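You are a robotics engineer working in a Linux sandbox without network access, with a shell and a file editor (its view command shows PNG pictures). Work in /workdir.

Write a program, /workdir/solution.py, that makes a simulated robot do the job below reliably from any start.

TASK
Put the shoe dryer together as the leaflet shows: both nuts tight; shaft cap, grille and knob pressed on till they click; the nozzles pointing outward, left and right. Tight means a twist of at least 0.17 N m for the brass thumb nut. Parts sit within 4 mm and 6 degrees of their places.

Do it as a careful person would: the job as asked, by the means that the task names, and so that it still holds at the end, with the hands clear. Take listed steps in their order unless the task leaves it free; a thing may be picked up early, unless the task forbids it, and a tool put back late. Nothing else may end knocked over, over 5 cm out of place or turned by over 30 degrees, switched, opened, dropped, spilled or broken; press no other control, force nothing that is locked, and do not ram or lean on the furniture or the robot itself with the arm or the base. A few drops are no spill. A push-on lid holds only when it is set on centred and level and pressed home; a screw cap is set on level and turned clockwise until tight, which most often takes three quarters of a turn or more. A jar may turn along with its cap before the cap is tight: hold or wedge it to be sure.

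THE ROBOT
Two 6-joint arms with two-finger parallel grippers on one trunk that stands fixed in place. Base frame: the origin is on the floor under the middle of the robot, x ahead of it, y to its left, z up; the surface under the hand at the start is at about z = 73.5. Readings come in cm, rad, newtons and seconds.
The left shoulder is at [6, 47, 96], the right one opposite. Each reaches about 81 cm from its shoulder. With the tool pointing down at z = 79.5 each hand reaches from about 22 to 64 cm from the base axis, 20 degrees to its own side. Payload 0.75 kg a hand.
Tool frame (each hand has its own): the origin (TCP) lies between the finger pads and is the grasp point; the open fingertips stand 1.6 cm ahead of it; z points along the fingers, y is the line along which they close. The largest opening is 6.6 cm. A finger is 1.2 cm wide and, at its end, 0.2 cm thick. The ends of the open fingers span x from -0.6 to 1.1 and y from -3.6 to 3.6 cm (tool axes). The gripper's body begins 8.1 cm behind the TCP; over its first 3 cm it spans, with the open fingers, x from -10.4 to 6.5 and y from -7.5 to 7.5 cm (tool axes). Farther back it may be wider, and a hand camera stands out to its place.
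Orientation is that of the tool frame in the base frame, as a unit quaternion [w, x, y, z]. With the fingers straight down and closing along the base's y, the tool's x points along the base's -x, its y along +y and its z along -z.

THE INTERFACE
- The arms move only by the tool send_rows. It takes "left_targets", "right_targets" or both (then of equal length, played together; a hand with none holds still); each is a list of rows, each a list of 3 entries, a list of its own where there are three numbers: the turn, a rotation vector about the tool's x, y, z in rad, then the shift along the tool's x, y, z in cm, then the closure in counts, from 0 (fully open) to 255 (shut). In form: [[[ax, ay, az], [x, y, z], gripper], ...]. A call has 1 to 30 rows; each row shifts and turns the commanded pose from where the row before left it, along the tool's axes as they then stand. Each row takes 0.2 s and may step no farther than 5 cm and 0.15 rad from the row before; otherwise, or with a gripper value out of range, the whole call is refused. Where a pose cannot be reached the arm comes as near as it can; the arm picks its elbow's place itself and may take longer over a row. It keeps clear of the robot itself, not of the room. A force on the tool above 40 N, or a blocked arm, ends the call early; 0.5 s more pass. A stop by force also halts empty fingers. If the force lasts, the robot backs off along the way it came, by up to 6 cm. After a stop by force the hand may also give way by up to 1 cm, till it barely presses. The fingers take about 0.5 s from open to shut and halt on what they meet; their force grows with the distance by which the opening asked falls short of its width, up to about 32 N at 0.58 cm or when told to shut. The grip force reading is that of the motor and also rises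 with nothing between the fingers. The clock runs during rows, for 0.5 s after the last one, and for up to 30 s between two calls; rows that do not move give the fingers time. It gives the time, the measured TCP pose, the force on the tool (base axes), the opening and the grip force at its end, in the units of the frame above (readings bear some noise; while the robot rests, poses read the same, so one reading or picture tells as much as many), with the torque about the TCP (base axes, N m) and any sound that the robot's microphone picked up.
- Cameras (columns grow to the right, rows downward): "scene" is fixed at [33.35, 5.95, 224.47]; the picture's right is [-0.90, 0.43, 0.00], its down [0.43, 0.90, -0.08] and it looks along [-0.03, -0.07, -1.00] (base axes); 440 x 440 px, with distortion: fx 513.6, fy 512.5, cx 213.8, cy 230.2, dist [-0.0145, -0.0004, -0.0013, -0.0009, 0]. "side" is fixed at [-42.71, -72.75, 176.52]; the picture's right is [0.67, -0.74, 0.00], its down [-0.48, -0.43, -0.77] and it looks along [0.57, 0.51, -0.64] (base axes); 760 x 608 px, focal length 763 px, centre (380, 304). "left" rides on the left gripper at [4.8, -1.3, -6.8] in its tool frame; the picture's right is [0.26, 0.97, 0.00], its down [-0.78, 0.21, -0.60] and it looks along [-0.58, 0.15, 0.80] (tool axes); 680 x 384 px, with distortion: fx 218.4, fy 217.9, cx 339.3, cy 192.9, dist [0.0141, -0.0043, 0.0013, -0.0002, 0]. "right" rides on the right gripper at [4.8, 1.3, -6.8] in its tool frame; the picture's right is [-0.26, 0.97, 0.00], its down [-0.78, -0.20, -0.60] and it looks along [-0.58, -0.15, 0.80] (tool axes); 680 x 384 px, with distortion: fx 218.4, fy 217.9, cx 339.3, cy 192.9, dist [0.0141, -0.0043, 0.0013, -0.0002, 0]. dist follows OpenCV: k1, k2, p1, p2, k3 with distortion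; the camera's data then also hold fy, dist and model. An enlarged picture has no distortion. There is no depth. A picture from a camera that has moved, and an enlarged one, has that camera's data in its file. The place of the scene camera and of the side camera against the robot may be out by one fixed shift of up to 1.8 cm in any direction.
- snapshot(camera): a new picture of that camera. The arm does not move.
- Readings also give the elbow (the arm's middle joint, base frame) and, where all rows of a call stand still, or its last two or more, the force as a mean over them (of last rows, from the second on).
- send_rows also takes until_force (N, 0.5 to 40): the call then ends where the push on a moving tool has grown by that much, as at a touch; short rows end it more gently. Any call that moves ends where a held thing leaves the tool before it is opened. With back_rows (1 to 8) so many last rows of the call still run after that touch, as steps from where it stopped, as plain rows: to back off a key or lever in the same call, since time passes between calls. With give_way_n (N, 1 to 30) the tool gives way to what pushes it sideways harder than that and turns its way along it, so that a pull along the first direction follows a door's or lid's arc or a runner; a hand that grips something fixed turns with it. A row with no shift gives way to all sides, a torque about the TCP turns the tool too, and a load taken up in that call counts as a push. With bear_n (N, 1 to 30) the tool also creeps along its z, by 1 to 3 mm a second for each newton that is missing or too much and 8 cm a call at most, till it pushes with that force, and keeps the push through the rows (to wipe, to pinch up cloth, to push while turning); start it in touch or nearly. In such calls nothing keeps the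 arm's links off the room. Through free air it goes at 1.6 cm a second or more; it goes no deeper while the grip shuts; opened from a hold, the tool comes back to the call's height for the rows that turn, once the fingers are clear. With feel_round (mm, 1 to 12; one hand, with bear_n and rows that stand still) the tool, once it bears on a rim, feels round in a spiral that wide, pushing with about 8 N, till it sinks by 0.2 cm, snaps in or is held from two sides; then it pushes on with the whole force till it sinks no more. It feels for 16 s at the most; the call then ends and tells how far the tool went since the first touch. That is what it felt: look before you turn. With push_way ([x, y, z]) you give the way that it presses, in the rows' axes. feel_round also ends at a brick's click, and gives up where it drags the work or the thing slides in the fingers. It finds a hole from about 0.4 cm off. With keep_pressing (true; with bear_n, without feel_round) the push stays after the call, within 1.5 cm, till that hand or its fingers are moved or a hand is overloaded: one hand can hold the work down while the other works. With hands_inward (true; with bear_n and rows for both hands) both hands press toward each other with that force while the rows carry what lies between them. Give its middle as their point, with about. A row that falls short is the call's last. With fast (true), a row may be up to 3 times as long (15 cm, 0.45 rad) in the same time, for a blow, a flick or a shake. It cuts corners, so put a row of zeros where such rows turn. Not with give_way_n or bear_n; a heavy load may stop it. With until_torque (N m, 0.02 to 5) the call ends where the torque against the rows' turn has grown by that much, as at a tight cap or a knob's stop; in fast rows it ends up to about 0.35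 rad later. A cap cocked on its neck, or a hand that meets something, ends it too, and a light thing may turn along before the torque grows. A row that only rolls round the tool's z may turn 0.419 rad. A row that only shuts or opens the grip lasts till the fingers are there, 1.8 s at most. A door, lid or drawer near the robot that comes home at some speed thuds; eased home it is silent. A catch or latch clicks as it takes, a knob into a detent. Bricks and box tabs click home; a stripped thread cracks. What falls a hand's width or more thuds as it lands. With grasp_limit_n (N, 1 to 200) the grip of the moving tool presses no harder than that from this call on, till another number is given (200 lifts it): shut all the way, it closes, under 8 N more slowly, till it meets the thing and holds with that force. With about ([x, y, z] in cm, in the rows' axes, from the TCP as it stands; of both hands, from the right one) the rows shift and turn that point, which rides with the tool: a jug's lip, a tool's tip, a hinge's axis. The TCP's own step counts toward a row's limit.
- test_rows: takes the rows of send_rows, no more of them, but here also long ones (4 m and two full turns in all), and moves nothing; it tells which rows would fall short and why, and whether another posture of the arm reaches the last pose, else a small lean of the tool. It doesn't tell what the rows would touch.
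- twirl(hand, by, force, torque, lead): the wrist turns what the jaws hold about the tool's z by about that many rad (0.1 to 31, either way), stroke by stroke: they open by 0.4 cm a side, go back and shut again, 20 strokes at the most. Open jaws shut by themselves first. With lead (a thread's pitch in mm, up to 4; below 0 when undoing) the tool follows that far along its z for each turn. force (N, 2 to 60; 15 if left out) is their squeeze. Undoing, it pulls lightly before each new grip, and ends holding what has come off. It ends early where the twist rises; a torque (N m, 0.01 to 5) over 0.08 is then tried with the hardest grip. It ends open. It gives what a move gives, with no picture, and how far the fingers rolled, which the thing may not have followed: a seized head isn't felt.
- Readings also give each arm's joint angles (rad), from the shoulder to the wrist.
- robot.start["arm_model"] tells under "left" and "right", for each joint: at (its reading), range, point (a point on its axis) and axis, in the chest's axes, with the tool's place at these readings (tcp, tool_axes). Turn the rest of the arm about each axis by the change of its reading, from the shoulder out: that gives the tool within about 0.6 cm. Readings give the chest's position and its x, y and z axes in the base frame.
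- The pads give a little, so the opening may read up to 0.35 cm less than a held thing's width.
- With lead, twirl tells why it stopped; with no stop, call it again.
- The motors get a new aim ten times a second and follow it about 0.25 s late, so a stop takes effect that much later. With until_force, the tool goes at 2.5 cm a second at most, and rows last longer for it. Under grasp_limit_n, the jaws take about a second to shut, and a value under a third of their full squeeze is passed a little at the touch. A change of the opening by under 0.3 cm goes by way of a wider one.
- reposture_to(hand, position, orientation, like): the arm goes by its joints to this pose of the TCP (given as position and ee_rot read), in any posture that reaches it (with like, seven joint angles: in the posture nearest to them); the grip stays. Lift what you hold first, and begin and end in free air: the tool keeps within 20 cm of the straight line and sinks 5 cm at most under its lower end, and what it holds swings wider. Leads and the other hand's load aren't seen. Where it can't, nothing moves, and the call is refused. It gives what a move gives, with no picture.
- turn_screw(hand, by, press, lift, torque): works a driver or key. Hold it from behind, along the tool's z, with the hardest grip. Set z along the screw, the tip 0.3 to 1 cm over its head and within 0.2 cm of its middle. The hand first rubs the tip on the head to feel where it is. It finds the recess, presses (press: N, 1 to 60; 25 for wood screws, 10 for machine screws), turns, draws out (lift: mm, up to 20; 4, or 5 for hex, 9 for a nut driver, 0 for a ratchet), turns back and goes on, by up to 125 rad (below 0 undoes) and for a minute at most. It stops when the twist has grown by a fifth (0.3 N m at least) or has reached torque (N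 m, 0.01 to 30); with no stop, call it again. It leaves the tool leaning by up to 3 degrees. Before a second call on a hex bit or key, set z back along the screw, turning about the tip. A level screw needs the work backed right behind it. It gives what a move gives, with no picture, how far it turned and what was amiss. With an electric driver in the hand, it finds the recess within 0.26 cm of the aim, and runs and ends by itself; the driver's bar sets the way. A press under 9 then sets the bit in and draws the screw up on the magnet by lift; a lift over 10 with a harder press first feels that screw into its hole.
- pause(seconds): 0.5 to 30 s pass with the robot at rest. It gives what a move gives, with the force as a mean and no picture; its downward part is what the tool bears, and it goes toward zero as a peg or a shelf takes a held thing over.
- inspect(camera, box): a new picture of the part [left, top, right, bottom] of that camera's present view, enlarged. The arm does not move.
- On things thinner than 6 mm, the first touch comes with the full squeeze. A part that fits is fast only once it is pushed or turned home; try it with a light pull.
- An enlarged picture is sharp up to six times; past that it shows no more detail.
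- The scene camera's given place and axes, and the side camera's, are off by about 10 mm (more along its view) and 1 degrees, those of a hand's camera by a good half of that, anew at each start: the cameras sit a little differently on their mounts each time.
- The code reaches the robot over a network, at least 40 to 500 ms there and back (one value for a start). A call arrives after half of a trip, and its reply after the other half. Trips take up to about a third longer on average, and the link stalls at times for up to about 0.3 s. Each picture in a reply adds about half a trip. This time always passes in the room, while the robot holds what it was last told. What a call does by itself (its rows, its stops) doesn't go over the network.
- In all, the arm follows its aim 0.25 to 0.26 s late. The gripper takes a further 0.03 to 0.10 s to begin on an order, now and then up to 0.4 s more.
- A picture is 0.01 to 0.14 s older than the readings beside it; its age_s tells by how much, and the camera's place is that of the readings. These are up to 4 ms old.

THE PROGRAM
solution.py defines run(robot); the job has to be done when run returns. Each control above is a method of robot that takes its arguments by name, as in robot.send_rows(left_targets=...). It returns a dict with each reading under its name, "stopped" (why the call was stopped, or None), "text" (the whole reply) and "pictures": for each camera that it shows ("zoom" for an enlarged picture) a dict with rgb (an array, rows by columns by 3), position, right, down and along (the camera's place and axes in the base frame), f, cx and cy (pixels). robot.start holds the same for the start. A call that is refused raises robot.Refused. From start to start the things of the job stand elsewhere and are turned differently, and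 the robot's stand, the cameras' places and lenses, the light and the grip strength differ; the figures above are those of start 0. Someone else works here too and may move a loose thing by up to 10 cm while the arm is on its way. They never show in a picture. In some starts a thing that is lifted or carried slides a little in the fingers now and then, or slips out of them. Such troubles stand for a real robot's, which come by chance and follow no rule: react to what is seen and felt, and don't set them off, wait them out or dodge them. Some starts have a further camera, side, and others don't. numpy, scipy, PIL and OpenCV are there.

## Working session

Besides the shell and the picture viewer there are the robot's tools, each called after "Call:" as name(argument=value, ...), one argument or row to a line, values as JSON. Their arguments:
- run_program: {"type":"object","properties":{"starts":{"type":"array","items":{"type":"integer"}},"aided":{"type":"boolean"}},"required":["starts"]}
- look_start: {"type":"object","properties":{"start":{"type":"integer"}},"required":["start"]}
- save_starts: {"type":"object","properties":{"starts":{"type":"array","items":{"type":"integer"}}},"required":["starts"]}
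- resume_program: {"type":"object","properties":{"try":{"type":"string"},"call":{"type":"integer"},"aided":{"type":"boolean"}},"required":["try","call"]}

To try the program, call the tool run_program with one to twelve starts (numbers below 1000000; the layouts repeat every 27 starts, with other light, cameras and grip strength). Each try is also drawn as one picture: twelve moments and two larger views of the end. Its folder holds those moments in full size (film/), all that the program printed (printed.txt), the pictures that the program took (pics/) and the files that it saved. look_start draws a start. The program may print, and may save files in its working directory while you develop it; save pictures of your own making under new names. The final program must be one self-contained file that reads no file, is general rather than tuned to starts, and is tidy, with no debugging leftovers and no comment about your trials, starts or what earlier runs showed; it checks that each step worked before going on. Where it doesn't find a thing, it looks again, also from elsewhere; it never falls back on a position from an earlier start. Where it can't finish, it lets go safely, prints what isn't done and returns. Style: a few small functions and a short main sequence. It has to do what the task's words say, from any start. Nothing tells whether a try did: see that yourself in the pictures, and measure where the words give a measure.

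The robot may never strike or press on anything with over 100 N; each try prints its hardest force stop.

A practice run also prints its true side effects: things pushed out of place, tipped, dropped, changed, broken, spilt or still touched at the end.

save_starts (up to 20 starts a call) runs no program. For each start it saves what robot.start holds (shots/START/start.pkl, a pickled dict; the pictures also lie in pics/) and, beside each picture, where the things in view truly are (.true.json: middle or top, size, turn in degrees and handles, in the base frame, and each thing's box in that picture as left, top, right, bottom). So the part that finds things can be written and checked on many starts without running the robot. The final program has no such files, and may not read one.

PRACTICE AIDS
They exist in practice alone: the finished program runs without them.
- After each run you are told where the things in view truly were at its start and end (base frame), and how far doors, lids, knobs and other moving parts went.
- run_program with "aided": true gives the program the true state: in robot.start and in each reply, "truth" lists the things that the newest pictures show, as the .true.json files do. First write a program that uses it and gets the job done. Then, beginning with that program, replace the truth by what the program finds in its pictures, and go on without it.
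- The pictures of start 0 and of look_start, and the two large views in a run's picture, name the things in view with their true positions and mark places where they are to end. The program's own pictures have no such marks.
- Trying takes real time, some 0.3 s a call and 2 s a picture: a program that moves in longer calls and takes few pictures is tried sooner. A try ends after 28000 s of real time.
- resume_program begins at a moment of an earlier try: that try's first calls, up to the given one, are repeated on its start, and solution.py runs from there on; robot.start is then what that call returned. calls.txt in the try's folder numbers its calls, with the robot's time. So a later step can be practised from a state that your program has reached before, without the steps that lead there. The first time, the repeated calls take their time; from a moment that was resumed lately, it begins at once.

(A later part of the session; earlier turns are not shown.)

```bash
cd /workdir && cat src/e_arm.py src/f_find.py
```

```text
# ---------------------------------------------------------------- moving and looking

OPEN = 6.6
STIFFNESS = np.array([300, 320, 170, 65, 65, 65]) * 100
STRIDE = np.array([3.5, 3.5, 4, 4, 4, 5.5]) * DEG


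class Trouble(Exception):
    """A step that did not work out; lost is a thing whose place is no longer known."""

    def __init__(self, text, lost=None):
        super().__init__(text)
        self.lost = lost


def closure_for(width):
    return round(255 * float(np.clip(1 - width / OPEN, 0, 1)))


def steps_between(a, b, size):
    count = max(1, math.ceil(np.max(np.abs(b - a) / size)))
    return [a + (b - a) * k / count for k in range(1, count + 1)]


def line(start, end, spacing):
    step = offset(end, start)
    count = max(1, math.ceil(norm(step[:3]) / spacing), math.ceil(norm(step[3:]) / 0.14))
    return [nudged(start, step * k / count, start[:3, 3]) for k in range(1, count + 1)]


def zoom_box(view, middle, radius):
    """The part of a view that holds a ball, or None where enlarging gains little."""
    half = max(radius * view.f / max(view.local(middle)[2], 1), view.size[1] / 12) * view.size / view.size[1]
    if half[1] > 0.4 * view.size[1]:
        return None
    at = np.clip(view.pixels(middle), half, view.size - 1 - half)
    return [int(v) for v in np.round(np.r_[at - half, at + half])]


class Arm:
    """One arm. Poses given to it and by it are true ones; joint angles are as read."""

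    def __init__(self, robot, side, calibration, bench):
        self.robot, self.side, self.calibration, self.bench = robot, side, calibration, bench
        self.chain, self.lens = calibration.chains[side], robot.start["pictures"][side]
        self.lag, self.stiction = np.zeros(6), np.array([0.13, 1.2, 0.3, 0.15, 0.22, 0.15]) * DEG
        self.closure, self.load, self.held, self.match, self.snapped = 0, None, None, 0.0, False
        self.note(robot.start)

    def note(self, reply):
        self.reply = reply
        self.q = self.chain.joints(read_pose(reply, self.side))
        self.width = reply[self.side + "_grip_width"]
        self.force = np.array(reply[self.side + "_contact_force"])
        self.twist = -np.dot(reply[self.side + "_moment"], self.chain.tool(self.q)[:3, 2])
        for sound in re.findall("snap|click|pop", " ".join(re.findall("heard:.*", reply["text"]))):
            self.snapped = sound != "pop"
            self.bench.hear(self.snapped, self.tool()[:3, 3])
        if self.load:
            self.load.T = self.tool() @ self.held

    def tool(self, q=None):
        q = self.q if q is None else q
        return self.chain.tool(q + self.calibration.errors(self.side, q))

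    def joints_for(self, T):
        q = self.chain.joints(T)
        return q - self.calibration.errors(self.side, q - self.calibration.errors(self.side, q))

    def send(self, aims, **options):
        """Send the commanded poses that follow the present one as rows."""
        rows, last = [], self.chain.tool(self.q + self.lag)
        for aim in aims:
            for T in line(last, aim, 4.5):
                step, last = inv(last) @ T, T
                rows.append([turn_of(step[:3, :3]).tolist(), step[:3, 3].tolist(), self.closure])
        for k in range(0, len(rows), 30):
            if self.play_rows(rows[k:k + 30], **options):
                break
        return self.reply["stopped"]

    def play_rows(self, rows, **options):
        self.note(self.robot.send_rows(**{self.side + "_targets": rows}, **options))
        if self.load and self.width < min(0.7 * GRIPS[self.load.kind].width - 0.4, 2.0):
            thing, self.load, self.lag = self.load, None, np.zeros(6)
            raise Trouble(f"the {thing.kind} is not in the fingers", thing)
        return self.reply["stopped"]

    def play(self, q):
        """How far each joint's aim has to lead before friction lets it follow."""
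        lever = norm(self.chain.links(q)[1][:2] - self.chain.shoulder[:2])
        return self.stiction * (1, 0.23 + 0.0154 * lever, 1, 1, 1, 1)

    def follow(self, path, **options):
        """Go through these joint angles, leading each joint by its play."""
        lag, last, run, aims = self.lag, self.q, np.zeros(6), [self.chain.tool(self.q + self.lag)]
        for q in path:
            run, play = np.where(run * (q - last) >= 0, run, 0) + q - last, self.play(q)
            lag = lag.clip(-play, play)
            lag = lag + (np.sign(run) * play - lag) * np.clip(abs(run) / (0.12 * DEG) - 0.3, 0, 1)
            aims.append(self.chain.tool(q + lag))
            last = q
        stopped = self.send(aims[1:], **options)
        if stopped and "row's line" not in self.reply["text"]:
            self.lag = np.zeros(6)
        elif stopped:
            way = unit(aims[-1][:3, 3] - aims[-2][:3, 3])
            here = self.chain.tool(self.q)[:3, 3]
            aim = min(aims[1:], key=lambda T: norm(T[:3, 3] - here))
            self.lag = self.chain.joints(shifted(aim, way * (way @ (here - aim[:3, 3])))) - self.q
        else:
            reversed_ = (abs(run) > 1.5 * DEG) & (self.lag * np.sign(run) < -0.6 * play)
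            self.stiction += 0.15 * reversed_ * np.clip((last - self.q) * np.sign(run), -self.stiction, 0.5 * DEG)
            self.lag = np.where(abs(run) > DEG, lag, np.clip(last + lag - self.q, -play, play))
        return stopped

    def lead(self, change):
        """Change the joints' aims by this much."""
        aim = self.q + self.lag + change
        self.lag = np.zeros(6) if self.send([self.chain.tool(aim)]) else aim - self.q

    def nudge(self, step, pivot):
        self.lead(self.joints_for(nudged(self.tool(), step, pivot)) - self.joints_for(self.tool()))

    def bear(self, force, point):
        """One step toward bearing on a point of the tool with this force and no other."""
        self.lead(0.7 * self.chain.levers(self.q, point) @ (self.force - force) / STIFFNESS)

    def relax(self):
        self.lead(-self.lag)

    def glide(self, T, spacing=2.0, **options):
        return self.follow([self.joints_for(P) for P in line(self.tool(), T, spacing)], **options)

    def swing(self, T):
        return self.follow(steps_between(self.q, self.joints_for(T), STRIDE))

    def pivoted(self, q, point, place):
        """These joint angles, with the wrist bent to bring a point of the tool over a place."""
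        levers = self.chain.levers(q, point)[3:5, :2]
        return q + np.r_[0, 0, 0, np.linalg.solve(levers.T, (place - carry(self.tool(q), point))[:2]), 0]

    def sweep(self, spin, point, place, **options):
        """Turn the last joint to this angle while the wrist keeps a point of the tool over a place."""
        path = steps_between(self.q, np.r_[self.q[:5], spin], 0.131)
        return self.follow([self.pivoted(q, point, place) for q in path], **options)

    def ease(self, T, force):
        """Go straight to T unless something holds the tool back; tell how far is left."""
        for _ in range(4):
            before = norm((T - self.tool())[:3, 3])
            stopped = self.glide(T, 0.5, until_force=force)
            left = norm((T - self.tool())[:3, 3])
            print("   ease", round(before, 2), "left", round(left, 2), self.force, str(stopped)[:40])  #dbg
            if left < 0.2 or stopped and before - left < 0.25:
                break
        return left

    def grip(self, width):
        self.closure = closure_for(width)
        self.play_rows([[[0, 0, 0], [0, 0, 0], self.closure]] * 2)

    def hulls(self, q):
        """Solids that stand for the hand and the arm."""
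        elbow, wrist, tool = self.chain.links(q)
        hulls = [hull.moved(tool) for hull in finger_hulls(self.width, 0.5) + PALM_HULLS]
        for a, b in ((self.chain.shoulder, elbow), (elbow, wrist)):
            hulls += rod(5, -4, norm(b - a) + 4).moved(pose(a, between(UP, b - a))).hulls
        return hulls

    def camera(self):
        return self.calibration.camera(self.side, self.q)

    def look(self, middle=None, radius=None, kind=View):
        """The hand camera's whole view, or the enlarged part round a ball."""
        height, width = self.lens["rgb"].shape[:2]
        box = None if middle is None else zoom_box(Lens(self.lens, self.camera()), middle, radius)
        picture = self.robot.inspect(camera=self.side, box=box or [0, 0, width, height])["pictures"]["zoom"]
        fingers = finger_hulls(self.width + 0.3 * bool(self.load), 0.1)
        return kind(picture, self.camera(), [hull.moved(self.tool()) for hull in fingers])

    def find_fingers(self):
        """Measure how the camera sits on the hand."""
        for radius, reach, depths in ((99, 1.5, np.arange(-5, 6) * 0.5), (3.5, 0.2, [0])):
            shape, tool = finger_edges(self.width), self.tool()
            view = self.look(carry(tool, (0, 0, 1)), radius)
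            view.blockers = []
            fits = [locate(shape, [view], shifted(tool, d * view.camera[:3, 2]), doubt(0.6, 0.8), reach) for d in depths]
            fit = refine(shape, [view], max(fits, key=lambda f: f.score).T, tool, doubt(0.6, 0.8))
            print(self.side, "fingers", round(fit.score, 2), offset(fit.T, tool, (0, 0, 1.6))[:3])  #dbg
            if fit.score < 0.66:
                return False
            self.calibration.see_fingers(self.side, view, fit)
        return True


# ---------------------------------------------------------------- finding things

TINTS = {  # hue, saturation and brightness, measured against the table's wood
    "orange": ((-74, -48), (0.65, 9), (-9, 9)),
    "yellow": ((-100, -73), (0.52, 9), (-9, 9)),
    "red": ((-46, -15), (0.42, 9), (-9, 9)),
    "green": ((-195, -150), (0.1, 9), (-9, 9)),
    "blue": ((-250, -210), (0.15, 9), (-9, 9)),
    "white": ((-270, 90), (0, 0.24), (0.15, 9)),
    "glare": ((-270, 90), (0, 0.6), (0.45, 9)),
    "grey": ((-270, 90), (0, 0.2), (-9, 0.2)),
    "black": ((-270, 90), (0, 0.45), (-9, -0.75)),
    "beech": ((-75, -50), (0.375, 0.62), (-0.15, 9)),
}

Kind = collections.namedtuple("Kind", "count tints yaws foot least")
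KINDS = {
    "housing": Kind(1, "grey black", range(0, 180, 6), FEET, 0.22),
    "lid": Kind(1, "white", range(0, 180, 6), 0, 0.17),
    "long tube": Kind(2, "grey black", [0], 0, 0.33),
    "nozzle": Kind(4, "orange", range(0, 360, 24), 0, 0.2),
    "short tube": Kind(2, "grey black", [0], 0, 0.38),
    "filter": Kind(2, "blue white", range(0, 180, 15), 0.6, 0.42),
    "pot": Kind(2, "green white", [0], 0, 0.27),
    "fan": Kind(1, "yellow", [0], 0, 0.35),
    "grille": Kind(1, "grey black", [0], 0, 0.38),
    "nut": Kind(2, "yellow white glare", [0], 0, 0.4),
    "knob": Kind(1, "white", [0], 0, 0.3),
    "cap": Kind(1, "red", [0], 0, 0.42),
    "rack": Kind(1, "beech", range(0, 180, 6), 0, 0.17),
}
FALLEN = {  # which of its own directions points down when a thing does not stand
    "nozzle": [(0.05, 0.977, 0.207), (0.05, -0.977, 0.207), (-0.4, 0, 0.92)],
    "long tube": [(1, 0, 0)], "short tube": [(1, 0, 0)], "pot": [(1, 0, 0)],
    "lid": [(0, 0.42, -0.91), (0, -0.42, -0.91), (0.28, 0, -0.96), (-0.28, 0, -0.96)],
}
ANY_WAY = [(math.sin(a) * math.cos(b), math.sin(a) * math.sin(b), -math.cos(a))
           for a, count in ((0.3, 6), (1.2, 10), (1.65, 12), (2.1, 10), (2.6, 6)) for b in np.arange(count) * 2 * math.pi / count]
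BENCH = (17.5, 81), (-72, 66)


def table_grid(spacing, x=BENCH[0], y=BENCH[1], z=TABLE):
    return np.stack(np.meshgrid(np.arange(*x, spacing), np.arange(*y, spacing), [z], indexing="ij"), -1)[:, :, 0]


class Survey(View):
    """A wide view that is searched by colour and shape."""

    def __init__(self, picture, camera, blockers=()):
        super().__init__(picture, camera, blockers)
        self.open = np.ones(self.rgb.shape[:2], np.uint8)
        self.backdrop = np.zeros(self.open.shape, bool)
        self.claim(self.blockers)
        light = np.log(cv2.GaussianBlur(self.rgb.astype(np.float32), (0, 0), 0.8) + 8)
        grid = table_grid(1.5, (26, 66)).reshape(-1, 3)
        seen = self.sample(light, self.pixels(grid[self.free(grid)])[None])[0]
        warmth = seen[:, 0] - seen[:, 2]
        red, green, blue = cv2.split(light - np.median(seen[warmth >= np.quantile(warmth, 0.35)], 0).astype(np.float32))
        a, b = red - green + 0.17, blue - (red + green) / 2 - 0.3
        self.strange = np.hypot(a - 0.17, b + 0.3)
        colour = cv2.merge([(np.degrees(np.arctan2(b, a)) + 270) % 360 - 270, np.hypot(a, b), (red + green + blue) / 3])
        self.masks = {name: cv2.inRange(colour, *zip(*ranges)) // 255 for name, ranges in TINTS.items()}
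        self.edge, self.level, self.ghosts = BENCH[0][0], 0.0, []

    def claim(self, hulls):
        """Keep later searches off these solids."""
        for hull in hulls:
            if self.local(hull.corners)[:, 2].min() > 0.5:
                cv2.fillConvexPoly(self.open, cv2.convexHull(self.pixels(hull.corners).round().astype(np.int32)), 0)

    def paint(self, tints):
        mask = functools.reduce(cv2.max, [self.masks[name] for name in tints.split()])
        return (mask * self.open * ~self.backdrop).astype(np.float32)

    def from_above(self, image, grid):
        return self.sample(image, self.pixels(grid)) * self.inside(grid)

    def table_edge(self):
        """How near to the robot the table's wood comes."""
        grid = table_grid(0.5, (15, 40), (-50, 50))
        strange = np.quantile(self.sample(self.strange, self.pixels(grid)), 0.3, axis=1)
        return grid[np.argmax(strange < 0.06), 0, 0]

    def claim_backdrop(self):
        """Keep later searches off the wall, the leaflet and other broad things."""
        scale = self.f / (self.eye[2] - TABLE)
        other = cv2.morphologyEx((self.strange > 0.15).astype(np.uint8), cv2.MORPH_OPEN, np.ones((3, 3)))
        other = cv2.morphologyEx(other, cv2.MORPH_CLOSE, np.ones((round(scale),) * 2)) * self.open
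        core = cv2.distanceTransform(other, cv2.DIST_L2, 3) > 4.5 * scale
        self.backdrop = (cv2.distanceTransform((~core).astype(np.uint8), cv2.DIST_L2, 3) < 7 * scale) & (other > 0)

    def blobs(self, paint, radius, z, near, count):
        """Places at the height z where patches of paint of about this radius lie."""
        grid = table_grid(0.4, z=z)
        top = self.from_above(paint, grid) * (grid[..., 0] > self.edge - 1)
        size = radius / 0.4
        blob = cv2.GaussianBlur(top, (0, 0), 0.45 * size) - 0.9 * cv2.GaussianBlur(top, (0, 0), 1.1 * size)
        blob *= np.interp(abs(grid[..., 1]), (46, 54), (1, 0.6 if radius < 1.3 else 0.9))
        if near is not None:
            blob *= norm(grid[..., :2] - near[0][:2], axis=2) < near[1]
        least = max(0.03, 0.2 * blob.max())
        while count and blob.max() > least:
            row, column = np.unravel_index(blob.argmax(), blob.shape)
            cv2.circle(blob, (int(column), int(row)), int(5 + 0.6 * size), 0, -1)
            count -= 1
            yield grid[row, column]

    def search(self, kind, downs, near):
        """Likely fits of this kind of thing, resting in these ways; near is a place and a distance."""
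        shape, paint, guesses = SHAPES[kind], self.paint(KINDS[kind].tints), []
        girth = np.ptp(shape.corners, axis=0).prod() ** (1 / 3) / 2 * (1.5 if shape.radius > 10 else 1)
        spare = 2 if shape.radius > 10 else 7 if kind in ("nozzle", "filter") else 18
        reach, propped = 1.5 + (0.8 if "tube" in kind else 0.45) * shape.radius, downs is ANY_WAY
        for down in downs:
            rest = resting(kind, pose(axes=between(np.array(down), -UP)), self.level or None)
            middle = carry(rest, shape.middle)
            for place in self.blobs(paint, girth, middle[2], near, 4 if propped else 3 * KINDS[kind].count + spare):
                found = []
                for yaw in KINDS[kind].yaws if down[2] == -1 or kind == "lid" else range(0, 360, 24):
                    T = flat(*place, yaw * DEG) @ pose(-middle) @ rest
                    found += [(score, self.grounded(kind, S, T)) for score, S
                              in self.best_shifts(shape, T, reach, 2, paint)]
                guesses += distinct(found, 3)
        guesses = distinct(guesses, 60 if propped else 5 * KINDS[kind].count + spare - 2)
        slips = (0, -7.1, 7.1) if kind == "rack" else [0]
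        fits = [refine(shape, [self], T, T, self.unsure(kind, T)) for _, S in guesses for x in slips for T in [S @ flat(x, 0, 0)]]
        for fit in fits:
            fit.score *= 0.8 if propped else 1
        return [self.facing(kind, fit) for fit in fits] if kind in ("housing", "lid") else fits

    def unsure(self, kind, T):
        if self.level:
            return doubt((3, 3, 1), (10, 10, 30))
        if kind == "nozzle":
            return doubt((3, 3, 0.3), (3, 3, 30) if T[2, 2] > 0.99 else (8, 8, 30))
        return doubt((3, 3, 0.02), (0.05, 0.05, 10))

    def facing(self, kind, fit):
        """Of a fit and its half turn, the one on which the timer's side is right."""
        ways = [fit.T, fit.T @ flat(0, 0, 0, math.pi)]
        T = max(ways, key=lambda T: refine(MARKS[kind], [self], T, T, doubt(0.05, 0.1), (3, 2)).score)
        return refine(SHAPES[kind], [self], T, T, self.unsure(kind, T), (3, 2))

    def grounded(self, kind, seen, rest):
        """The attitude rest, moved level to where the pose seen lies in the picture."""
        middle = carry(rest, SHAPES[kind].middle)
        return shifted(rest, self.on_level(self.pixels(carry(seen, SHAPES[kind].middle)), middle[2]) - middle)

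    def merit(self, kind, fit, paint):
        share = self.sample(paint, self.pixels(carry(fit.T, SHAPES[kind].body))[None]).mean()
        if kind == "rack":
            share = 0.5 + 0.2 * share
        elif kind in ("nut", "knob"):
            hole = refine(MARKS["nut"], [self], fit.T, fit.T, doubt(0.08, 0.1), (3, 2)).score
            share = min(share, 0.35 + 0.6 * (hole if kind == "nut" else 1 - hole))
        elif kind == "long tube":
            share *= np.interp(angle_between(self.eye - fit.T[:3, 3], fit.T[:3, 2]), (0.05, 0.16), (0.58, 1))
        belied = sum(ghost.kind == kind and norm(ghost.T[:3, 3] - fit.T[:3, 3]) < 1.5 for ghost in self.ghosts)
        return fit.score * min(1, share / 0.7) * min(1, fit.count / 45) * 0.75 ** belied

    def take(self, kind, count, near=None):
        """Up to count poses of this kind of thing, standing or else fallen; they are claimed."""
        fits = self.search(kind, [-UP] + FALLEN["nozzle"] * (kind == "nozzle"), near)
        found = self.choose(kind, count, fits, 0.47 if kind == "nozzle" else KINDS[kind].least)
        if len(found) < count and kind in FALLEN:
            fits += self.search(kind, ANY_WAY if kind == "nozzle" else FALLEN[kind], near)
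            found += self.choose(kind, count - len(found), fits, KINDS[kind].least)
        return found

    def choose(self, kind, count, fits, least):
        found = []
        while fits and len(found) < count:
            paint = self.paint(KINDS[kind].tints)
            merits = [self.merit(kind, fit, paint) * (1 - 0.002 * abs(fit.T[1, 3])) for fit in fits]
            if max(merits) < least:
                break
            found.append(fits[np.argmax(merits)].T)
            print("  found", kind, round(max(merits), 2), found[-1][:3, 3], round(found[-1][2, 2], 2))  #dbg
            hulls = [hull.moved(found[-1]) for hull in SHAPES[kind].hulls]
            self.claim(hulls)
            self.blockers += hulls
        return found

    def clutter(self, grid):
        """Over a grid on the table: guessed heights of what is not known, and where the wood is bare."""
        cell = grid[1, 0, 0] - grid[0, 0, 0]
        seen = cv2.erode(self.from_above(self.open, grid), np.ones((round(1.4 / cell),) * 2))
        seen &= grid[..., 0] > self.edge + 1
        other = (self.from_above(self.strange, grid) > 0.13) * seen
        other = cv2.morphologyEx(other, cv2.MORPH_OPEN, np.ones((round(0.8 / cell),) * 2))
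        depth = cell * cv2.distanceTransform(cv2.morphologyEx(other, cv2.MORPH_CLOSE, np.ones((7, 7))), cv2.DIST_L2, 3)
        broad = self.from_above(self.backdrop.astype(np.uint8), grid) * seen
        heights = np.where(broad, 4 * cv2.dilate(depth, np.ones((round(4 / cell),) * 2)), 4 * depth).clip(0, 32)
        return (TABLE - 0.1 + heights).astype(np.float32), self.inside(grid) & (grid[..., 0] > self.edge + 1)


def resting(kind, T, foot=None):
    """T, raised or lowered till the thing stands on the table."""
    foot = -0.2 if kind == "nozzle" and T[2, 2] < 0.5 else KINDS[kind].foot if foot is None else foot
    return shifted(T, UP * (TABLE + foot - carry(T, SHAPES[kind].corners)[:, 2].min()))
```

```bash
cd /workdir && cat src/g_plan.py src/h_bench.py
```

```text
# ---------------------------------------------------------------- planning grips

Grip = collections.namedtuple("Grip", "width heights depth floor aside", defaults=[0.38])
GRIPS = {  # what is pinched: its width, the heights to pinch at, how far out on the pads, the tips' lowest height
    "fan": Grip(5.4, [1.0], 0.9, 0.2),
    "cap": Grip(1.4, [0.75], 1.15, 0.25),
    "filter": Grip(0.8, [4.1], 0.8, 3.0),
    "pot": Grip(4.0, [2.9], 0.6, 1.5),
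    "lid": Grip(5.1, [0.2], 1.45, 0.0),
    "nut": Grip(2.38, [1.1], 0.85, 0.25, 0.3),
    "grille": Grip(5.6, [0.75], 1.25, 0.38),
    "knob": Grip(2.4, [0.8], 1.1, 0.25),
    "long tube": Grip(3.4, [10.3, 8.0, 5.0, 11.6], 0.6, 1.0),
    "short tube": Grip(3.4, [4.6, 2.6, 5.6], 0.6, 0.8),
    "nozzle": Grip(3.44, [1.6, 2.5], 0.7, 0.25),
}
SPOUT = pose((1.9, 0, 5.6), about_y(63 * DEG))
PADS, TIPS, LENS = np.array([(0.3, 0, 1.05), (0.385, 0, 1.6), (4.8, 0, -6.8)])
THREAD = 0.6
WALL, STUB = Grip(0.4, [5.0], 0.6, 3.0), Grip(2.6, [1.5], 0.8, 0.65)
ROUND = ("fan", "cap", "pot", "nut", "grille", "knob", "long tube", "short tube")
TIPPY = {"filter": 15, "nozzle": 6}
SNAPPING = ("cap", "grille", "knob")
TOP_HEAVY = ("nozzle", "long tube", "short tube")
DOWNWARD = about_y(math.pi)


class Thing:
    """A thing on the bench; slot is where it has been fitted, fast whether it clicked or is tight."""

    def __init__(self, kind, T):
        self.kind, self.shape, self.T = kind, SHAPES[kind], T
        self.slot, self.fast, self.turned = None, False, 0.0

    def hulls(self, T=None):
        return [hull.moved(self.T if T is None else T) for hull in self.shape.hulls]

    def middle(self):
        return carry(self.T, self.shape.middle)


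class Terrain:
    """A height map of the bench, widened by growing margins, and tool poses that led to trouble."""

    CELL, LOW, SIZE = 0.2, np.array([-4, -95]), np.array([520, 950])
    MARGINS = (0, 0.2, 0.4, 0.8, 1.2, 1.8, 2.6, 3.6)

    def __init__(self, ground, hulls, failed=()):
        top, self.failed = ground.copy(), failed
        for hull in hulls:
            (i0, j0), (i1, j1) = self.cells(hull.corners.min(0)), self.cells(hull.corners.max(0)) + 1
            xy = self.LOW + self.CELL * (np.stack(np.mgrid[i0:i1, j0:j1], -1) + 0.5)
            planes = hull.planes[hull.planes[:, 2] > 0.05]
            roof = (-(xy @ planes[:, :2].T + planes[:, 3] - 0.1 * norm(planes[:, :2], axis=1)) / planes[:, 2]).min(-1)
            covered = np.zeros(roof.shape, np.uint8)
            cv2.fillConvexPoly(covered, cv2.convexHull((self.cells(hull.corners) - (i0, j0))[:, ::-1].astype(np.int32)), 1)
            np.maximum(top[i0:i1, j0:j1], np.minimum(roof, hull.corners[:, 2].max()) * covered, out=top[i0:i1, j0:j1])
        self.levels = [top]
        for k in range(1, round(self.MARGINS[-1] / self.CELL) + 1):
            top = cv2.dilate(top, cv2.getStructuringElement(cv2.MORPH_CROSS if k % 2 else cv2.MORPH_RECT, (3, 3)))
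            if round(k * self.CELL, 1) in self.MARGINS:
                self.levels.append(top)

    @classmethod
    def cells(cls, points):
        return np.clip(((points[..., :2] - cls.LOW) / cls.CELL).astype(int), 0, cls.SIZE - 1)

    def clearance(self, points):
        """The level room round each set of points; below zero where one lies in something."""
        index, z = self.cells(points) @ (self.SIZE[1], 1), points[..., 2]
        room = np.full(points.shape[:-2], -1.0)
        for margin, level in zip(self.MARGINS, self.levels):
            room[(z > level.take(index)).all(-1)] = margin
        return room


def carry_all(poses, points):
    return points @ np.swapaxes(poses[..., :3, :3], -1, -2) + poses[..., None, :3, 3]


def opening(kind, slack=None):
    return min(OPEN, GRIPS[kind].width + (slack or (0.7 if kind == "filter" else 1.1)))


def pinch(grip, place, yaw, lean):
    """The tool's pose whose pads meet at place, leaning about the line along which they close."""
    T = pose(place, about_z(yaw) @ about_y(lean) @ DOWNWARD) @ pose((-grip.aside, 0, -grip.depth))
    return shifted(T, UP * max(0, grip.floor - carry(T, hand_points(grip.width)[:12])[:, 2].min()))


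@functools.cache
def grips_of(kind):
    """Tool poses in the thing's frame: one row for each way to hold it, one column for each
    turn of the thing that makes no difference."""
    grip, shape = GRIPS[kind], SHAPES[kind]
    leans = np.array([0, 7, 15, 22, 30, 37, 44, 50, 57, 65, 75, 90]) * DEG
    places, yaws, turns = [(0, 0, z) for z in grip.heights], [0], range(0, 360, 12)
    if kind == "nozzle":
        yaws, turns = np.arange(0, 360, 15) * DEG, [0]
    elif kind == "filter":
        turns = [0, 180]
    elif kind == "lid":
        places, yaws, turns = [(0, k * 4.93, grip.heights[0]) for k in (-1, 1)], [0, math.pi], [0]
    grips = [pinch(grip, place, yaw, lean) for place in places for yaw in yaws for lean in np.r_[leans, -leans[1:]]]
    if kind == "nozzle":
        grips += [pinch(grip, places[0], yaw, a * DEG) for yaw in yaws[::2] for a in range(110, 251, 20)]
        grips += [SPOUT @ pinch(grip._replace(floor=-9), (0, 0, 0), yaw, a * DEG) for yaw in yaws for a in range(-135, 136, 15)
                  if abs(a) > 25 or math.sin(yaw) ** 2 < 0.1]
    skin = np.r_[hand_points(opening(kind, 1.8))[:48], hand_points(grip.width + 0.3)[48:]]
    if kind == "lid":
        grips += [pinch(STUB, (x, y, STUB.heights[0]), math.atan2(y, x) + k * math.pi / 2, lean * DEG)
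                  for x, y in SPIGOTS for k in (-1, 1) for lean in range(-50, 51, 10)]
    else:
        grips = [G for G in grips if min(hull.gap(carry(G, skin)).min() for hull in shape.hulls) > 0.15
                 and carry(inv(G), shape.corners)[:, 2].min() > -6]
    return np.array([[flat(0, 0, 0, a * DEG) @ G for a in turns] for G in grips])


@functools.cache
def drawbacks(kind):
    """A cost for grips that hold less surely, or that spoil the hand camera's view."""
    grips, shape = grips_of(kind), SHAPES[kind]
    if kind == "lid":
        return 2.0 * (abs(grips[..., 0, 3]) < 5)
    if "tube" in kind:
        to_lens = np.min([hull.gap(carry_all(grips, LENS[None]))[..., 0] for hull in shape.hulls], 0)
        foot = inv(grips)[..., :3, 3] - LENS
        return 0.8 * (4.6 - to_lens).clip(0) ** 2 + 9 * np.arctan2(foot[..., 0], foot[..., 2]).clip(0, 0.25)
    if kind != "nozzle":
        return 5 * (kind == "filter") * grips[..., 2, 0].clip(0)
    to_lens = norm(carry_all(inv(grips), shape.corners) - LENS, axis=-1).min(-1)
    fingers = carry_all(grips, hand_points(GRIPS[kind].width)[48:])
    to_fingers = np.min([hull.gap(fingers).min(-1) for hull in shape.hulls], 0)
    by_spout = carry_all(grips, PADS[None])[..., 0, 2] > 4.5
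    return by_spout * (3 + 4 * abs(grips[..., 2, 1])) + (4.2 - to_lens).clip(0, 2) + 1.0 * (to_fingers < 0.22)


def rests_of(kind):
    """Attitudes in which a thing can be set down."""
    turns = [flat(0, 0, 0, a * DEG) for a in (range(0, 360, 45) if kind in ("nozzle", "filter", "lid") else [0])]
    downs = FALLEN[kind][:2] if kind == "nozzle" else []
    return turns + [T @ pose(axes=between(np.array(down), -UP)) for T in turns for down in downs]


def backed(T, distance):
    return T @ pose((0, 0, -distance))


def crowding(tools, terrain, width):
    """A cost for the hand's nearness to things; infinite where it is blocked, or its way out is."""
    skin = hand_points(width)
    points = carry_all(tools, np.r_[skin, skin[skin[:, 2] < -14][::2] - (0, 0, 6)])
    points[..., 24:, 2] -= 0.4
    room = terrain.clearance(points)
    return np.where(room < 0.2, np.inf, 1.5 / (room + 0.1).clip(0.1))


def efforts(chain, tools, terrain, width):
    """What it costs to go to these tool poses; infinite where they are out of reach or blocked."""
    cost = chain.strain(tools) + 2.5 * (1 + tools[..., 2, 2]).clip(0) ** 0.5
    some = np.isfinite(cost)
    near = tools[some]
    cost[some] += 0.4 * (chain.strain(raised(near, 3)).clip(0, 9) + chain.strain(backed(near, 5)).clip(0, 9))
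    if terrain is not None:
        cost[some] += np.where(terrain.clearance(chain.forearm(near)) < 2.6, np.inf, crowding(near, terrain, width))
        for T in terrain.failed:
            unlike = ((near - T) ** 2)[:, :3, :3].sum((1, 2))
            cost[some] += 4 * np.exp(-unlike / 0.3) * (norm((near - T)[:, :3, 3], axis=1) < 7)
    return cost


def best_turns(chain, kind, T, terrain, extra=0):
    """For each grip of a thing at T: its least cost and the tool's pose for that."""
    tools = T @ grips_of(kind)
    cost = efforts(chain, tools, terrain, opening(kind)) + extra + drawbacks(kind)
    return cost.min(1), tools[np.arange(len(tools)), cost.argmin(1)]


# ---------------------------------------------------------------- planning moves

Slot = collections.namedtuple("Slot", "kind place rim")
SLOTS = {  # each part's place on the housing, and the height at which it first meets its seat
    "fan": [Slot("fan", flat(0, 0, 1.8), 4.75)],
    "cap": [Slot("cap", flat(0, 0, 4.0), 4.75)],
    "filter": [Slot("filter", flat(x, y, 0.6, math.pi / 2), 3.4) for x, y in GUIDES],
    "pot": [Slot("pot", flat(x, y, 0.6), 1.5) for x, y in RINGS],
    "lid": [Slot("lid", flat(0, 0, RIM), 7.85)],
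    "nut": [Slot("nut", flat(x, y, DECK + THREAD), 7.85) for x, y in STUDS],
    "grille": [Slot("grille", flat(0, 0, DECK - 0.28), DECK)],
    "knob": [Slot("knob", flat(*TIMER, DECK), 7.3)],
    "tube": [Slot("long tube" if y > 0 else "short tube", flat(x, y, DECK), 8.6) for x, y in SPIGOTS],
    "nozzle": [Slot("nozzle", flat(x, y, z - SPIGOT, math.pi * (x < 0)), z)
               for x, y in SPIGOTS for z in [DECK + (14.2 if y > 0 else 8.2)]],
}
ALL_SLOTS = [slot for slots in SLOTS.values() for slot in slots]
Move = collections.namedtuple("Move", "cost thing side pick goal slot")
NO_MOVE = Move(np.inf, None, None, None, None, None)


def cheapest(moves):
    return min(moves, key=lambda move: move.cost, default=NO_MOVE)


def tippy(kind, T):
    return TIPPY.get(kind, 0) * (T[2, 2] > 0.9)


def box_gaps(T, points):
    """How far the points lie outside the footprint of a housing at T."""
    local = abs((points - T[..., None, :2, 3]) @ T[..., :2, :2]) - (13.5, 7.5)
    return norm(np.maximum(local, 0), axis=-1) + np.minimum(local.max(-1), 0)


class Bench:
    """What stands where, and how it can be moved."""

    def __init__(self, chains):
        self.chains, self.things, self.reserved, self.failed, self.ghosts = chains, [], [], [], []
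        self.ground, self.table = np.full(Terrain.SIZE, TABLE - 0.1, np.float32), np.zeros(Terrain.SIZE, bool)
        self.grid = table_grid(Terrain.CELL, *[(a + 0.1, a + Terrain.CELL * n) for a, n in zip(Terrain.LOW, Terrain.SIZE)])

    def all(self, kind):
        return [thing for thing in self.things if thing.kind == kind]

    def loose(self, kind=None):
        return [t for t in self.things if t.kind in GRIPS and t.slot is None and kind in (None, t.kind)]

    def missing(self, kind):
        return KINDS[kind].count - len(self.all(kind))

    @property
    def housing(self):
        return self.all("housing")[0]

    def fitted(self, slot):
        return next((thing for thing in self.things if thing.slot is slot), None)

    def on_housing(self, thing):
        return box_gaps(self.housing.T, thing.middle()[None, :2])[0] < 0.5

    def aloft(self, thing):
        """Whether a thing lies on the housing or, being the lid, on anything else."""
        return self.on_housing(thing) or thing.kind == "lid" and thing.T[2, 3] > TABLE + 0.6

    def hear(self, snapped, place):
        """Note that the snap-on part nearest to a place has gone home, or come off."""
        thing = min((t for t in self.things if t.kind in SNAPPING), key=lambda t: norm(t.middle() - place), default=None)
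        if thing and thing.slot:
            thing.fast = snapped

    def furnish(self):
        """Add the filters' stand, and lift what stands on the rack."""
        filters = self.all("filter")
        if len(filters) == 2 and not self.all("stand") and norm(filters[0].middle() - filters[1].middle()) < 6:
            x, y, _ = (filters[0].middle() + filters[1].middle()) / 2
            self.things.append(Thing("stand", flat(x, y, TABLE, yaw_of(filters[0].T))))
        for rack, thing in itertools.product(self.all("rack"), self.loose()):
            if (abs(carry(inv(rack.T), thing.T[:3, 3])) < (12.9, 2.7, 2)).all() and thing.T[2, 2] > 0.98:
                thing.T[2, 3] = TABLE + 0.8

    def terrain(self, *without):
        hulls = [hull for thing in self.things if thing not in without for hull in thing.hulls()]
        return Terrain(self.ground, PLATFORM.hulls + hulls, self.failed)

    def options(self, kind, T, terrain, extra=0):
        return {side: best_turns(chain, kind, T, terrain, extra) for side, chain in self.chains.items()}

    def seatings(self, kind, goal, terrain, extra=0):
        """Per arm, the cost of seating a part with each grip."""
        leans = np.arccos(-grips_of(kind)[:, 0, 2, 2].clip(-1, 1))
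        return {side: cost + leans for side, (cost, _) in self.options(kind, goal, terrain, extra).items()}

    def strokes(self, T, terrain):
        """The best way to spin a nut at T: its cost, the arm, the tool's first pose and the free angle."""
        spins, ways = np.linspace(-2.7, 2.7, 19), []
        for (side, chain), lean in itertools.product(self.chains.items(), (0, 3, 6)):
            x, y, _ = T[:3, 3] - chain.shoulder
            axis = pose(T[:3, 3] + 0.65 * UP, about_z(math.atan2(y, x)) @ about_y(-lean * DEG) @ DOWNWARD)
            tools = np.array([axis @ flat(0, 0, 0, spin) @ pose(-PADS) for spin in spins])
            cost = efforts(chain, tools, terrain, 3.8)
            ways += [(cost[k:k + n + 1].mean() + lean / 2 + 20 / n, side, tools[k], spins[k + n] - spins[k])
                     for n in (13, 10, 7, 4) for k in range(len(spins) - n)]
        return min(ways, key=lambda way: way[0])

    def joined(self, thing, picks, puts, goal, slot=None):
        moves = []
        for side, (cost, tools) in picks.items():
            best = np.argmin(cost + puts[side])
            moves.append(Move(cost[best] + puts[side][best], thing, side, tools[best], goal, slot))
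        return cheapest(moves)

    def direct(self, thing, slot, terrain):
        goal = self.housing.T @ slot.place
        return self.joined(thing, self.options(thing.kind, thing.T, terrain),
                           self.seatings(thing.kind, goal, terrain), goal, slot)

    def relay(self, thing, slot, terrain):
        """The best move to a free seat, in any turn, from which the thing can go on to the slot."""
        kind, moves = thing.kind, []
        picks, seats = self.options(kind, thing.T, terrain), self.seatings(kind, self.housing.T @ slot.place, terrain)
        for other, yaw in itertools.product(ALL_SLOTS, range(0, 360, 45) if kind == "nozzle" else [0]):
            stop = other._replace(place=other.place @ flat(0, 0, 0, yaw * DEG))
            if other.kind == kind and not self.fitted(other) and norm(self.housing.T @ stop.place - thing.T) > 0.6:
                puts = self.seatings(kind, self.housing.T @ stop.place, terrain)
                move = self.joined(thing, picks, puts, self.housing.T @ stop.place, stop)
                moves.append(move._replace(cost=move.cost + min((puts[side] + seats[side]).min() for side in SIDES)))
        return cheapest(moves)

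    def free_spots(self, thing, terrain, shun):
        """Roomy places on the table within easy reach, with what speaks against each."""
        bare = (terrain.levels[0] < TABLE) & self.table
        for T in self.reserved:
            bare &= box_gaps(T, self.grid[..., :2]) > 1.5
        room = Terrain.CELL * cv2.distanceTransform(bare.astype(np.uint8), cv2.DIST_L2, 3)[::8, ::8]
        places = self.grid[::8, ::8]
        room = room - norm(thing.shape.corners[:, :2], axis=1).max()
        far = np.min([norm(places - chain.shoulder, axis=2) for chain in self.chains.values()], 0)
        cost = 6 / room.clip(0.1, 6) + 0.15 * np.maximum(far - 60, 0) + 0.3 * np.maximum(27 - places[..., 0], 0)
        cost[(room < 1.0) | (abs(places[..., 1]) > 54) | (far > 72)] = np.inf
        for place in shun:
            cost += 0.5 * np.maximum(16 - norm(places[..., :2] - place[:2], axis=2), 0)
        while np.isfinite(cost.min()):
            best = np.unravel_index(cost.argmin(), cost.shape)
            yield cost[best], places[best]
            cost[norm(places - places[best], axis=2) < 6] = np.inf

    def detour(self, thing, goals, terrain, shun=()):
        """The best move to a spot on the table from which the thing can go on to one of the goals."""
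        kind, moves = thing.kind, []
        picks = self.options(kind, thing.T, terrain)
        if not any(np.isfinite(cost).any() for cost, _ in picks.values()):
            return NO_MOVE
        seats = [self.seatings(kind, goal, terrain) for goal in goals]
        for against, place in itertools.islice(self.free_spots(thing, terrain, shun), 24 if kind != "nozzle" else 9):
            for rest in rests_of(kind):
                T = resting(kind, shifted(rest, place), 0)
                puts = {side: cost for side, (cost, _) in self.options(kind, T, terrain).items()}
                move = self.joined(thing, picks, puts, T)
                onward = min((puts[side] + seat[side]).min() for side in SIDES for seat in seats)
                moves.append(move._replace(cost=move.cost + against + min(onward, 30 - 11 * T[2, 2]) + tippy(kind, T)))
        return cheapest(moves)

    def parking(self, thing, chain, held):
        """Where a held thing can be set down; if need be, just as it hangs in the hand."""
        terrain = self.terrain(thing)
        spots = [(against + tippy(thing.kind, rest), resting(thing.kind, shifted(rest, place), 0))
                 for against, place in itertools.islice(self.free_spots(thing, terrain, ()), 16)
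                 for rest in rests_of(thing.kind)]
        spots += [(against + 25, resting(thing.kind, pose(spot[:3, 3], about_z(yaw * DEG) @ DOWNWARD @ held[:3, :3]), 0.6))
                  for against, spot in spots[::len(rests_of(thing.kind))] for yaw in range(0, 360, 45)]
        turns = np.array([flat(0, 0, 0, a * DEG) for a in (range(0, 360, 12) if thing.kind in ROUND else [0])])
        return min(spots, key=lambda s: s[0] + efforts(chain, s[1] @ turns @ inv(held), terrain, opening(thing.kind)).min())[1]

    def goals(self, kind):
        base = self.reserved[-1] if self.reserved else self.housing.T
        return [base @ slot.place for slot in ALL_SLOTS if slot.kind == kind]

    def blocker(self, thing, goal, spared):
        """A loose thing that is in the way of picking this one up, or of seating it."""
        def possible(without):
            terrain = self.terrain(thing, *without)
            picks = self.options(thing.kind, thing.T, terrain)
            seats = [np.zeros(1)] if goal is None else self.seatings(thing.kind, goal, terrain).values()
            return min(cost.min() for cost, _ in picks.values()) + min(cost.min() for cost in seats) < 22

        ends = [thing.middle()] + ([] if goal is None else [goal[:3, 3]])
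        others = sorted((t for t in self.loose() if t not in spared and t.kind not in ("lid", "filter")),
                        key=lambda t: min(norm(t.middle() - end) for end in ends))[:8]
        if possible([]) or not possible(others):
            return None
        return next((t for t in others if possible([t])), None) or next(
            t for k, t in enumerate(others) if possible(others[:k + 1]))

    def aside(self, thing, shun, spared=()):
        """The next move toward getting a thing out of the way."""
        move = self.detour(thing, self.goals(thing.kind), self.terrain(thing), shun)
        other = None if move.cost < np.inf or len(spared) > 3 else self.blocker(thing, None, [thing, *spared])
        return self.aside(other, [thing.middle(), *shun], [thing, *spared]) if other else move

    def next_move(self, slot, brushed=()):
        """The next move toward filling a slot; if need be, one that brushes other loose parts."""
        goal, things = self.housing.T @ slot.place, self.loose(slot.kind)
        terrains = {thing: self.terrain(thing, *brushed) for thing in things}
        move = cheapest(self.direct(thing, slot, terrains[thing]) for thing in things)
        if move.cost < 16:
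            return move
        staged = cheapest(self.relay(thing, slot, terrains[thing]) for thing in things)
        if slot.kind not in TIPPY or staged.cost > 30:
            staged = cheapest([staged] + [self.detour(thing, [goal], terrains[thing]) for thing in things])
        if min(move.cost, staged.cost - 3) < 30:
            return move if move.cost < staged.cost + 3 else staged
        for thing in things:
            other = None if brushed else self.blocker(thing, goal, [thing])
            aside = self.aside(other, [thing.middle(), goal[:3, 3]], [thing]) if other else NO_MOVE
            if aside.cost < np.inf:
                return aside
        near = [t for t in self.loose() if min(norm(t.middle() - thing.middle()) for thing in things) < 9]
        best = cheapest([move, staged])
        return best if best.cost < np.inf or brushed else self.next_move(slot, near)

    def in_order(self, slots):
        """Those far from the arm that brings the parts first, and of these the low ones."""
        y = sum(thing.T[1, 3] for thing in self.loose(slots[0].kind))
        shoulder = self.chains["left" if y > 0 else "right"].shoulder
        return sorted(slots, key=lambda s: (-norm((self.housing.T @ s.place)[:2, 3] - shoulder[:2]) // 8, s.rim))

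    def toil(self, T, picks, cramps):
        """About what the job costs with the housing at T, given the costs of each pick and of each slot's tightness."""
        total = sum(min(self.strokes(T @ slot.place, None)[0], 60) for slot in SLOTS["nut"])
        for slot, cramp in zip(ALL_SLOTS, cramps):
            seats = self.seatings(slot.kind, T @ slot.place, None, cramp)
            direct = [(picks[thing][side][0] + seats[side]).min() for thing in self.loose(slot.kind) for side in SIDES]
            staged = min(seats[side].min() for side in SIDES) + (30 if slot.kind == "lid" else 12)
            total += 0.5 * min(*direct, staged, 100)
        return total

    def tugs(self, T, terrain):
        """The best way to slide the housing to T by the wall that leads."""
        way = (self.housing.T[:3, :3].T @ (T[:3, 3] - self.housing.T[:3, 3]))[:2]
        walls, moves = np.array([13.3, 7.3]), []
        front = np.argmax(abs(way) / walls)
        along = np.eye(2)[1 - front]
        for aside in (0, -1.3, 1.3, -2.6, 2.6):
            place = np.clip(way * walls[front] / abs(way[front]) + aside * along, 2 * along - walls, walls - 2 * along)
            grips = np.array([pinch(WALL, (*place, WALL.heights[0]), (turns + (1 - front) / 2) * math.pi, lean * DEG)
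                              for turns in (0, 1) for lean in range(-50, 51, 10)])
            for side, chain in self.chains.items():
                cost = efforts(chain, self.housing.T @ grips, terrain, 2.2) + efforts(chain, T @ grips, None, 2.2)
                tool = self.housing.T @ grips[cost.argmin()]
                moves.append(Move(cost.min() + 2 * abs(aside), self.housing, side, tool, T, None))
        return cheapest(moves)

    def swept(self, T):
        return [shifted(self.housing.T, k * (T - self.housing.T)[:3, 3]) for k in np.linspace(0, 1, 9)]

    def in_path(self, T, points):
        gaps = box_gaps(np.array(self.swept(T)), points[:, :2]).min(1)
        return gaps[1:].min() < min(gaps[0] - 0.1, 1.5)

    def best_site(self):
        """Where the housing should stand so that the arms can do every step."""
        start, fixed = self.housing.T, self.terrain(*self.loose(), *self.all("stand"))
        clear = self.terrain(self.housing, *self.loose(), *self.all("stand"))
        picks = {thing: self.options(thing.kind, thing.T, clear) for thing in self.loose()}
        box = Terrain(np.zeros_like(self.ground), self.housing.hulls())
        cramps = [crowding(start @ slot.place @ grips_of(slot.kind), box, opening(slot.kind)) for slot in ALL_SLOTS]
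        clutter = self.grid[::3, ::3][((self.ground > TABLE + 1) | ~self.table)[::3, ::3]]
        clutter = clutter[norm(clutter - start[:3, 3], axis=1) < 45]
        outlines = {t: carry(t.T, np.r_[t.shape.corners, t.shape.edges[::2, :3]]) for t in self.things if t is not self.housing}
        sites = []
        for dx, dy in itertools.product(np.arange(-24, 4, 2), np.arange(-18, 24, 2)):
            T = shifted(start, (dx, dy, 0))
            way = [t for t, points in outlines.items() if self.in_path(T, points)]
            if math.hypot(dx, dy) > 3 and all(t.kind in ROUND + ("nozzle",) for t in way) and not self.in_path(T, clutter):
                cost = 1 + 0.05 * math.hypot(dx, dy) + 2.5 * len(way) + 0.3 * self.tugs(T, fixed).cost
                sites += [(cost + self.toil(T, picks, cramps), T)] if cost < np.inf else []
        sites = sorted(sites, key=lambda site: site[0])[:14] + [(self.toil(start, picks, cramps), start)]
        return min(sites, key=lambda site: site[0] + self.shut_in(site[1]))[1]

    def shut_in(self, T):
        """A penalty for loose things that the closed housing at T would keep from being picked up."""
        hulls = [h for t in self.all("rack") for h in t.hulls()] + [h.moved(T) for h in SHAPES["closed housing"].hulls]
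        terrain = Terrain(self.ground, PLATFORM.hulls + hulls)
        near = [t for t in self.loose() if t.kind != "filter" and box_gaps(T, t.middle()[None, :2])[0] < 16
                and not self.in_path(T, carry(t.T, t.shape.corners))]
        costs = [min(cost.min() for cost, _ in self.options(t.kind, t.T, terrain).values()) for t in near]
        return sum(np.clip(cost - 5, 0, 40) for cost in costs)
```

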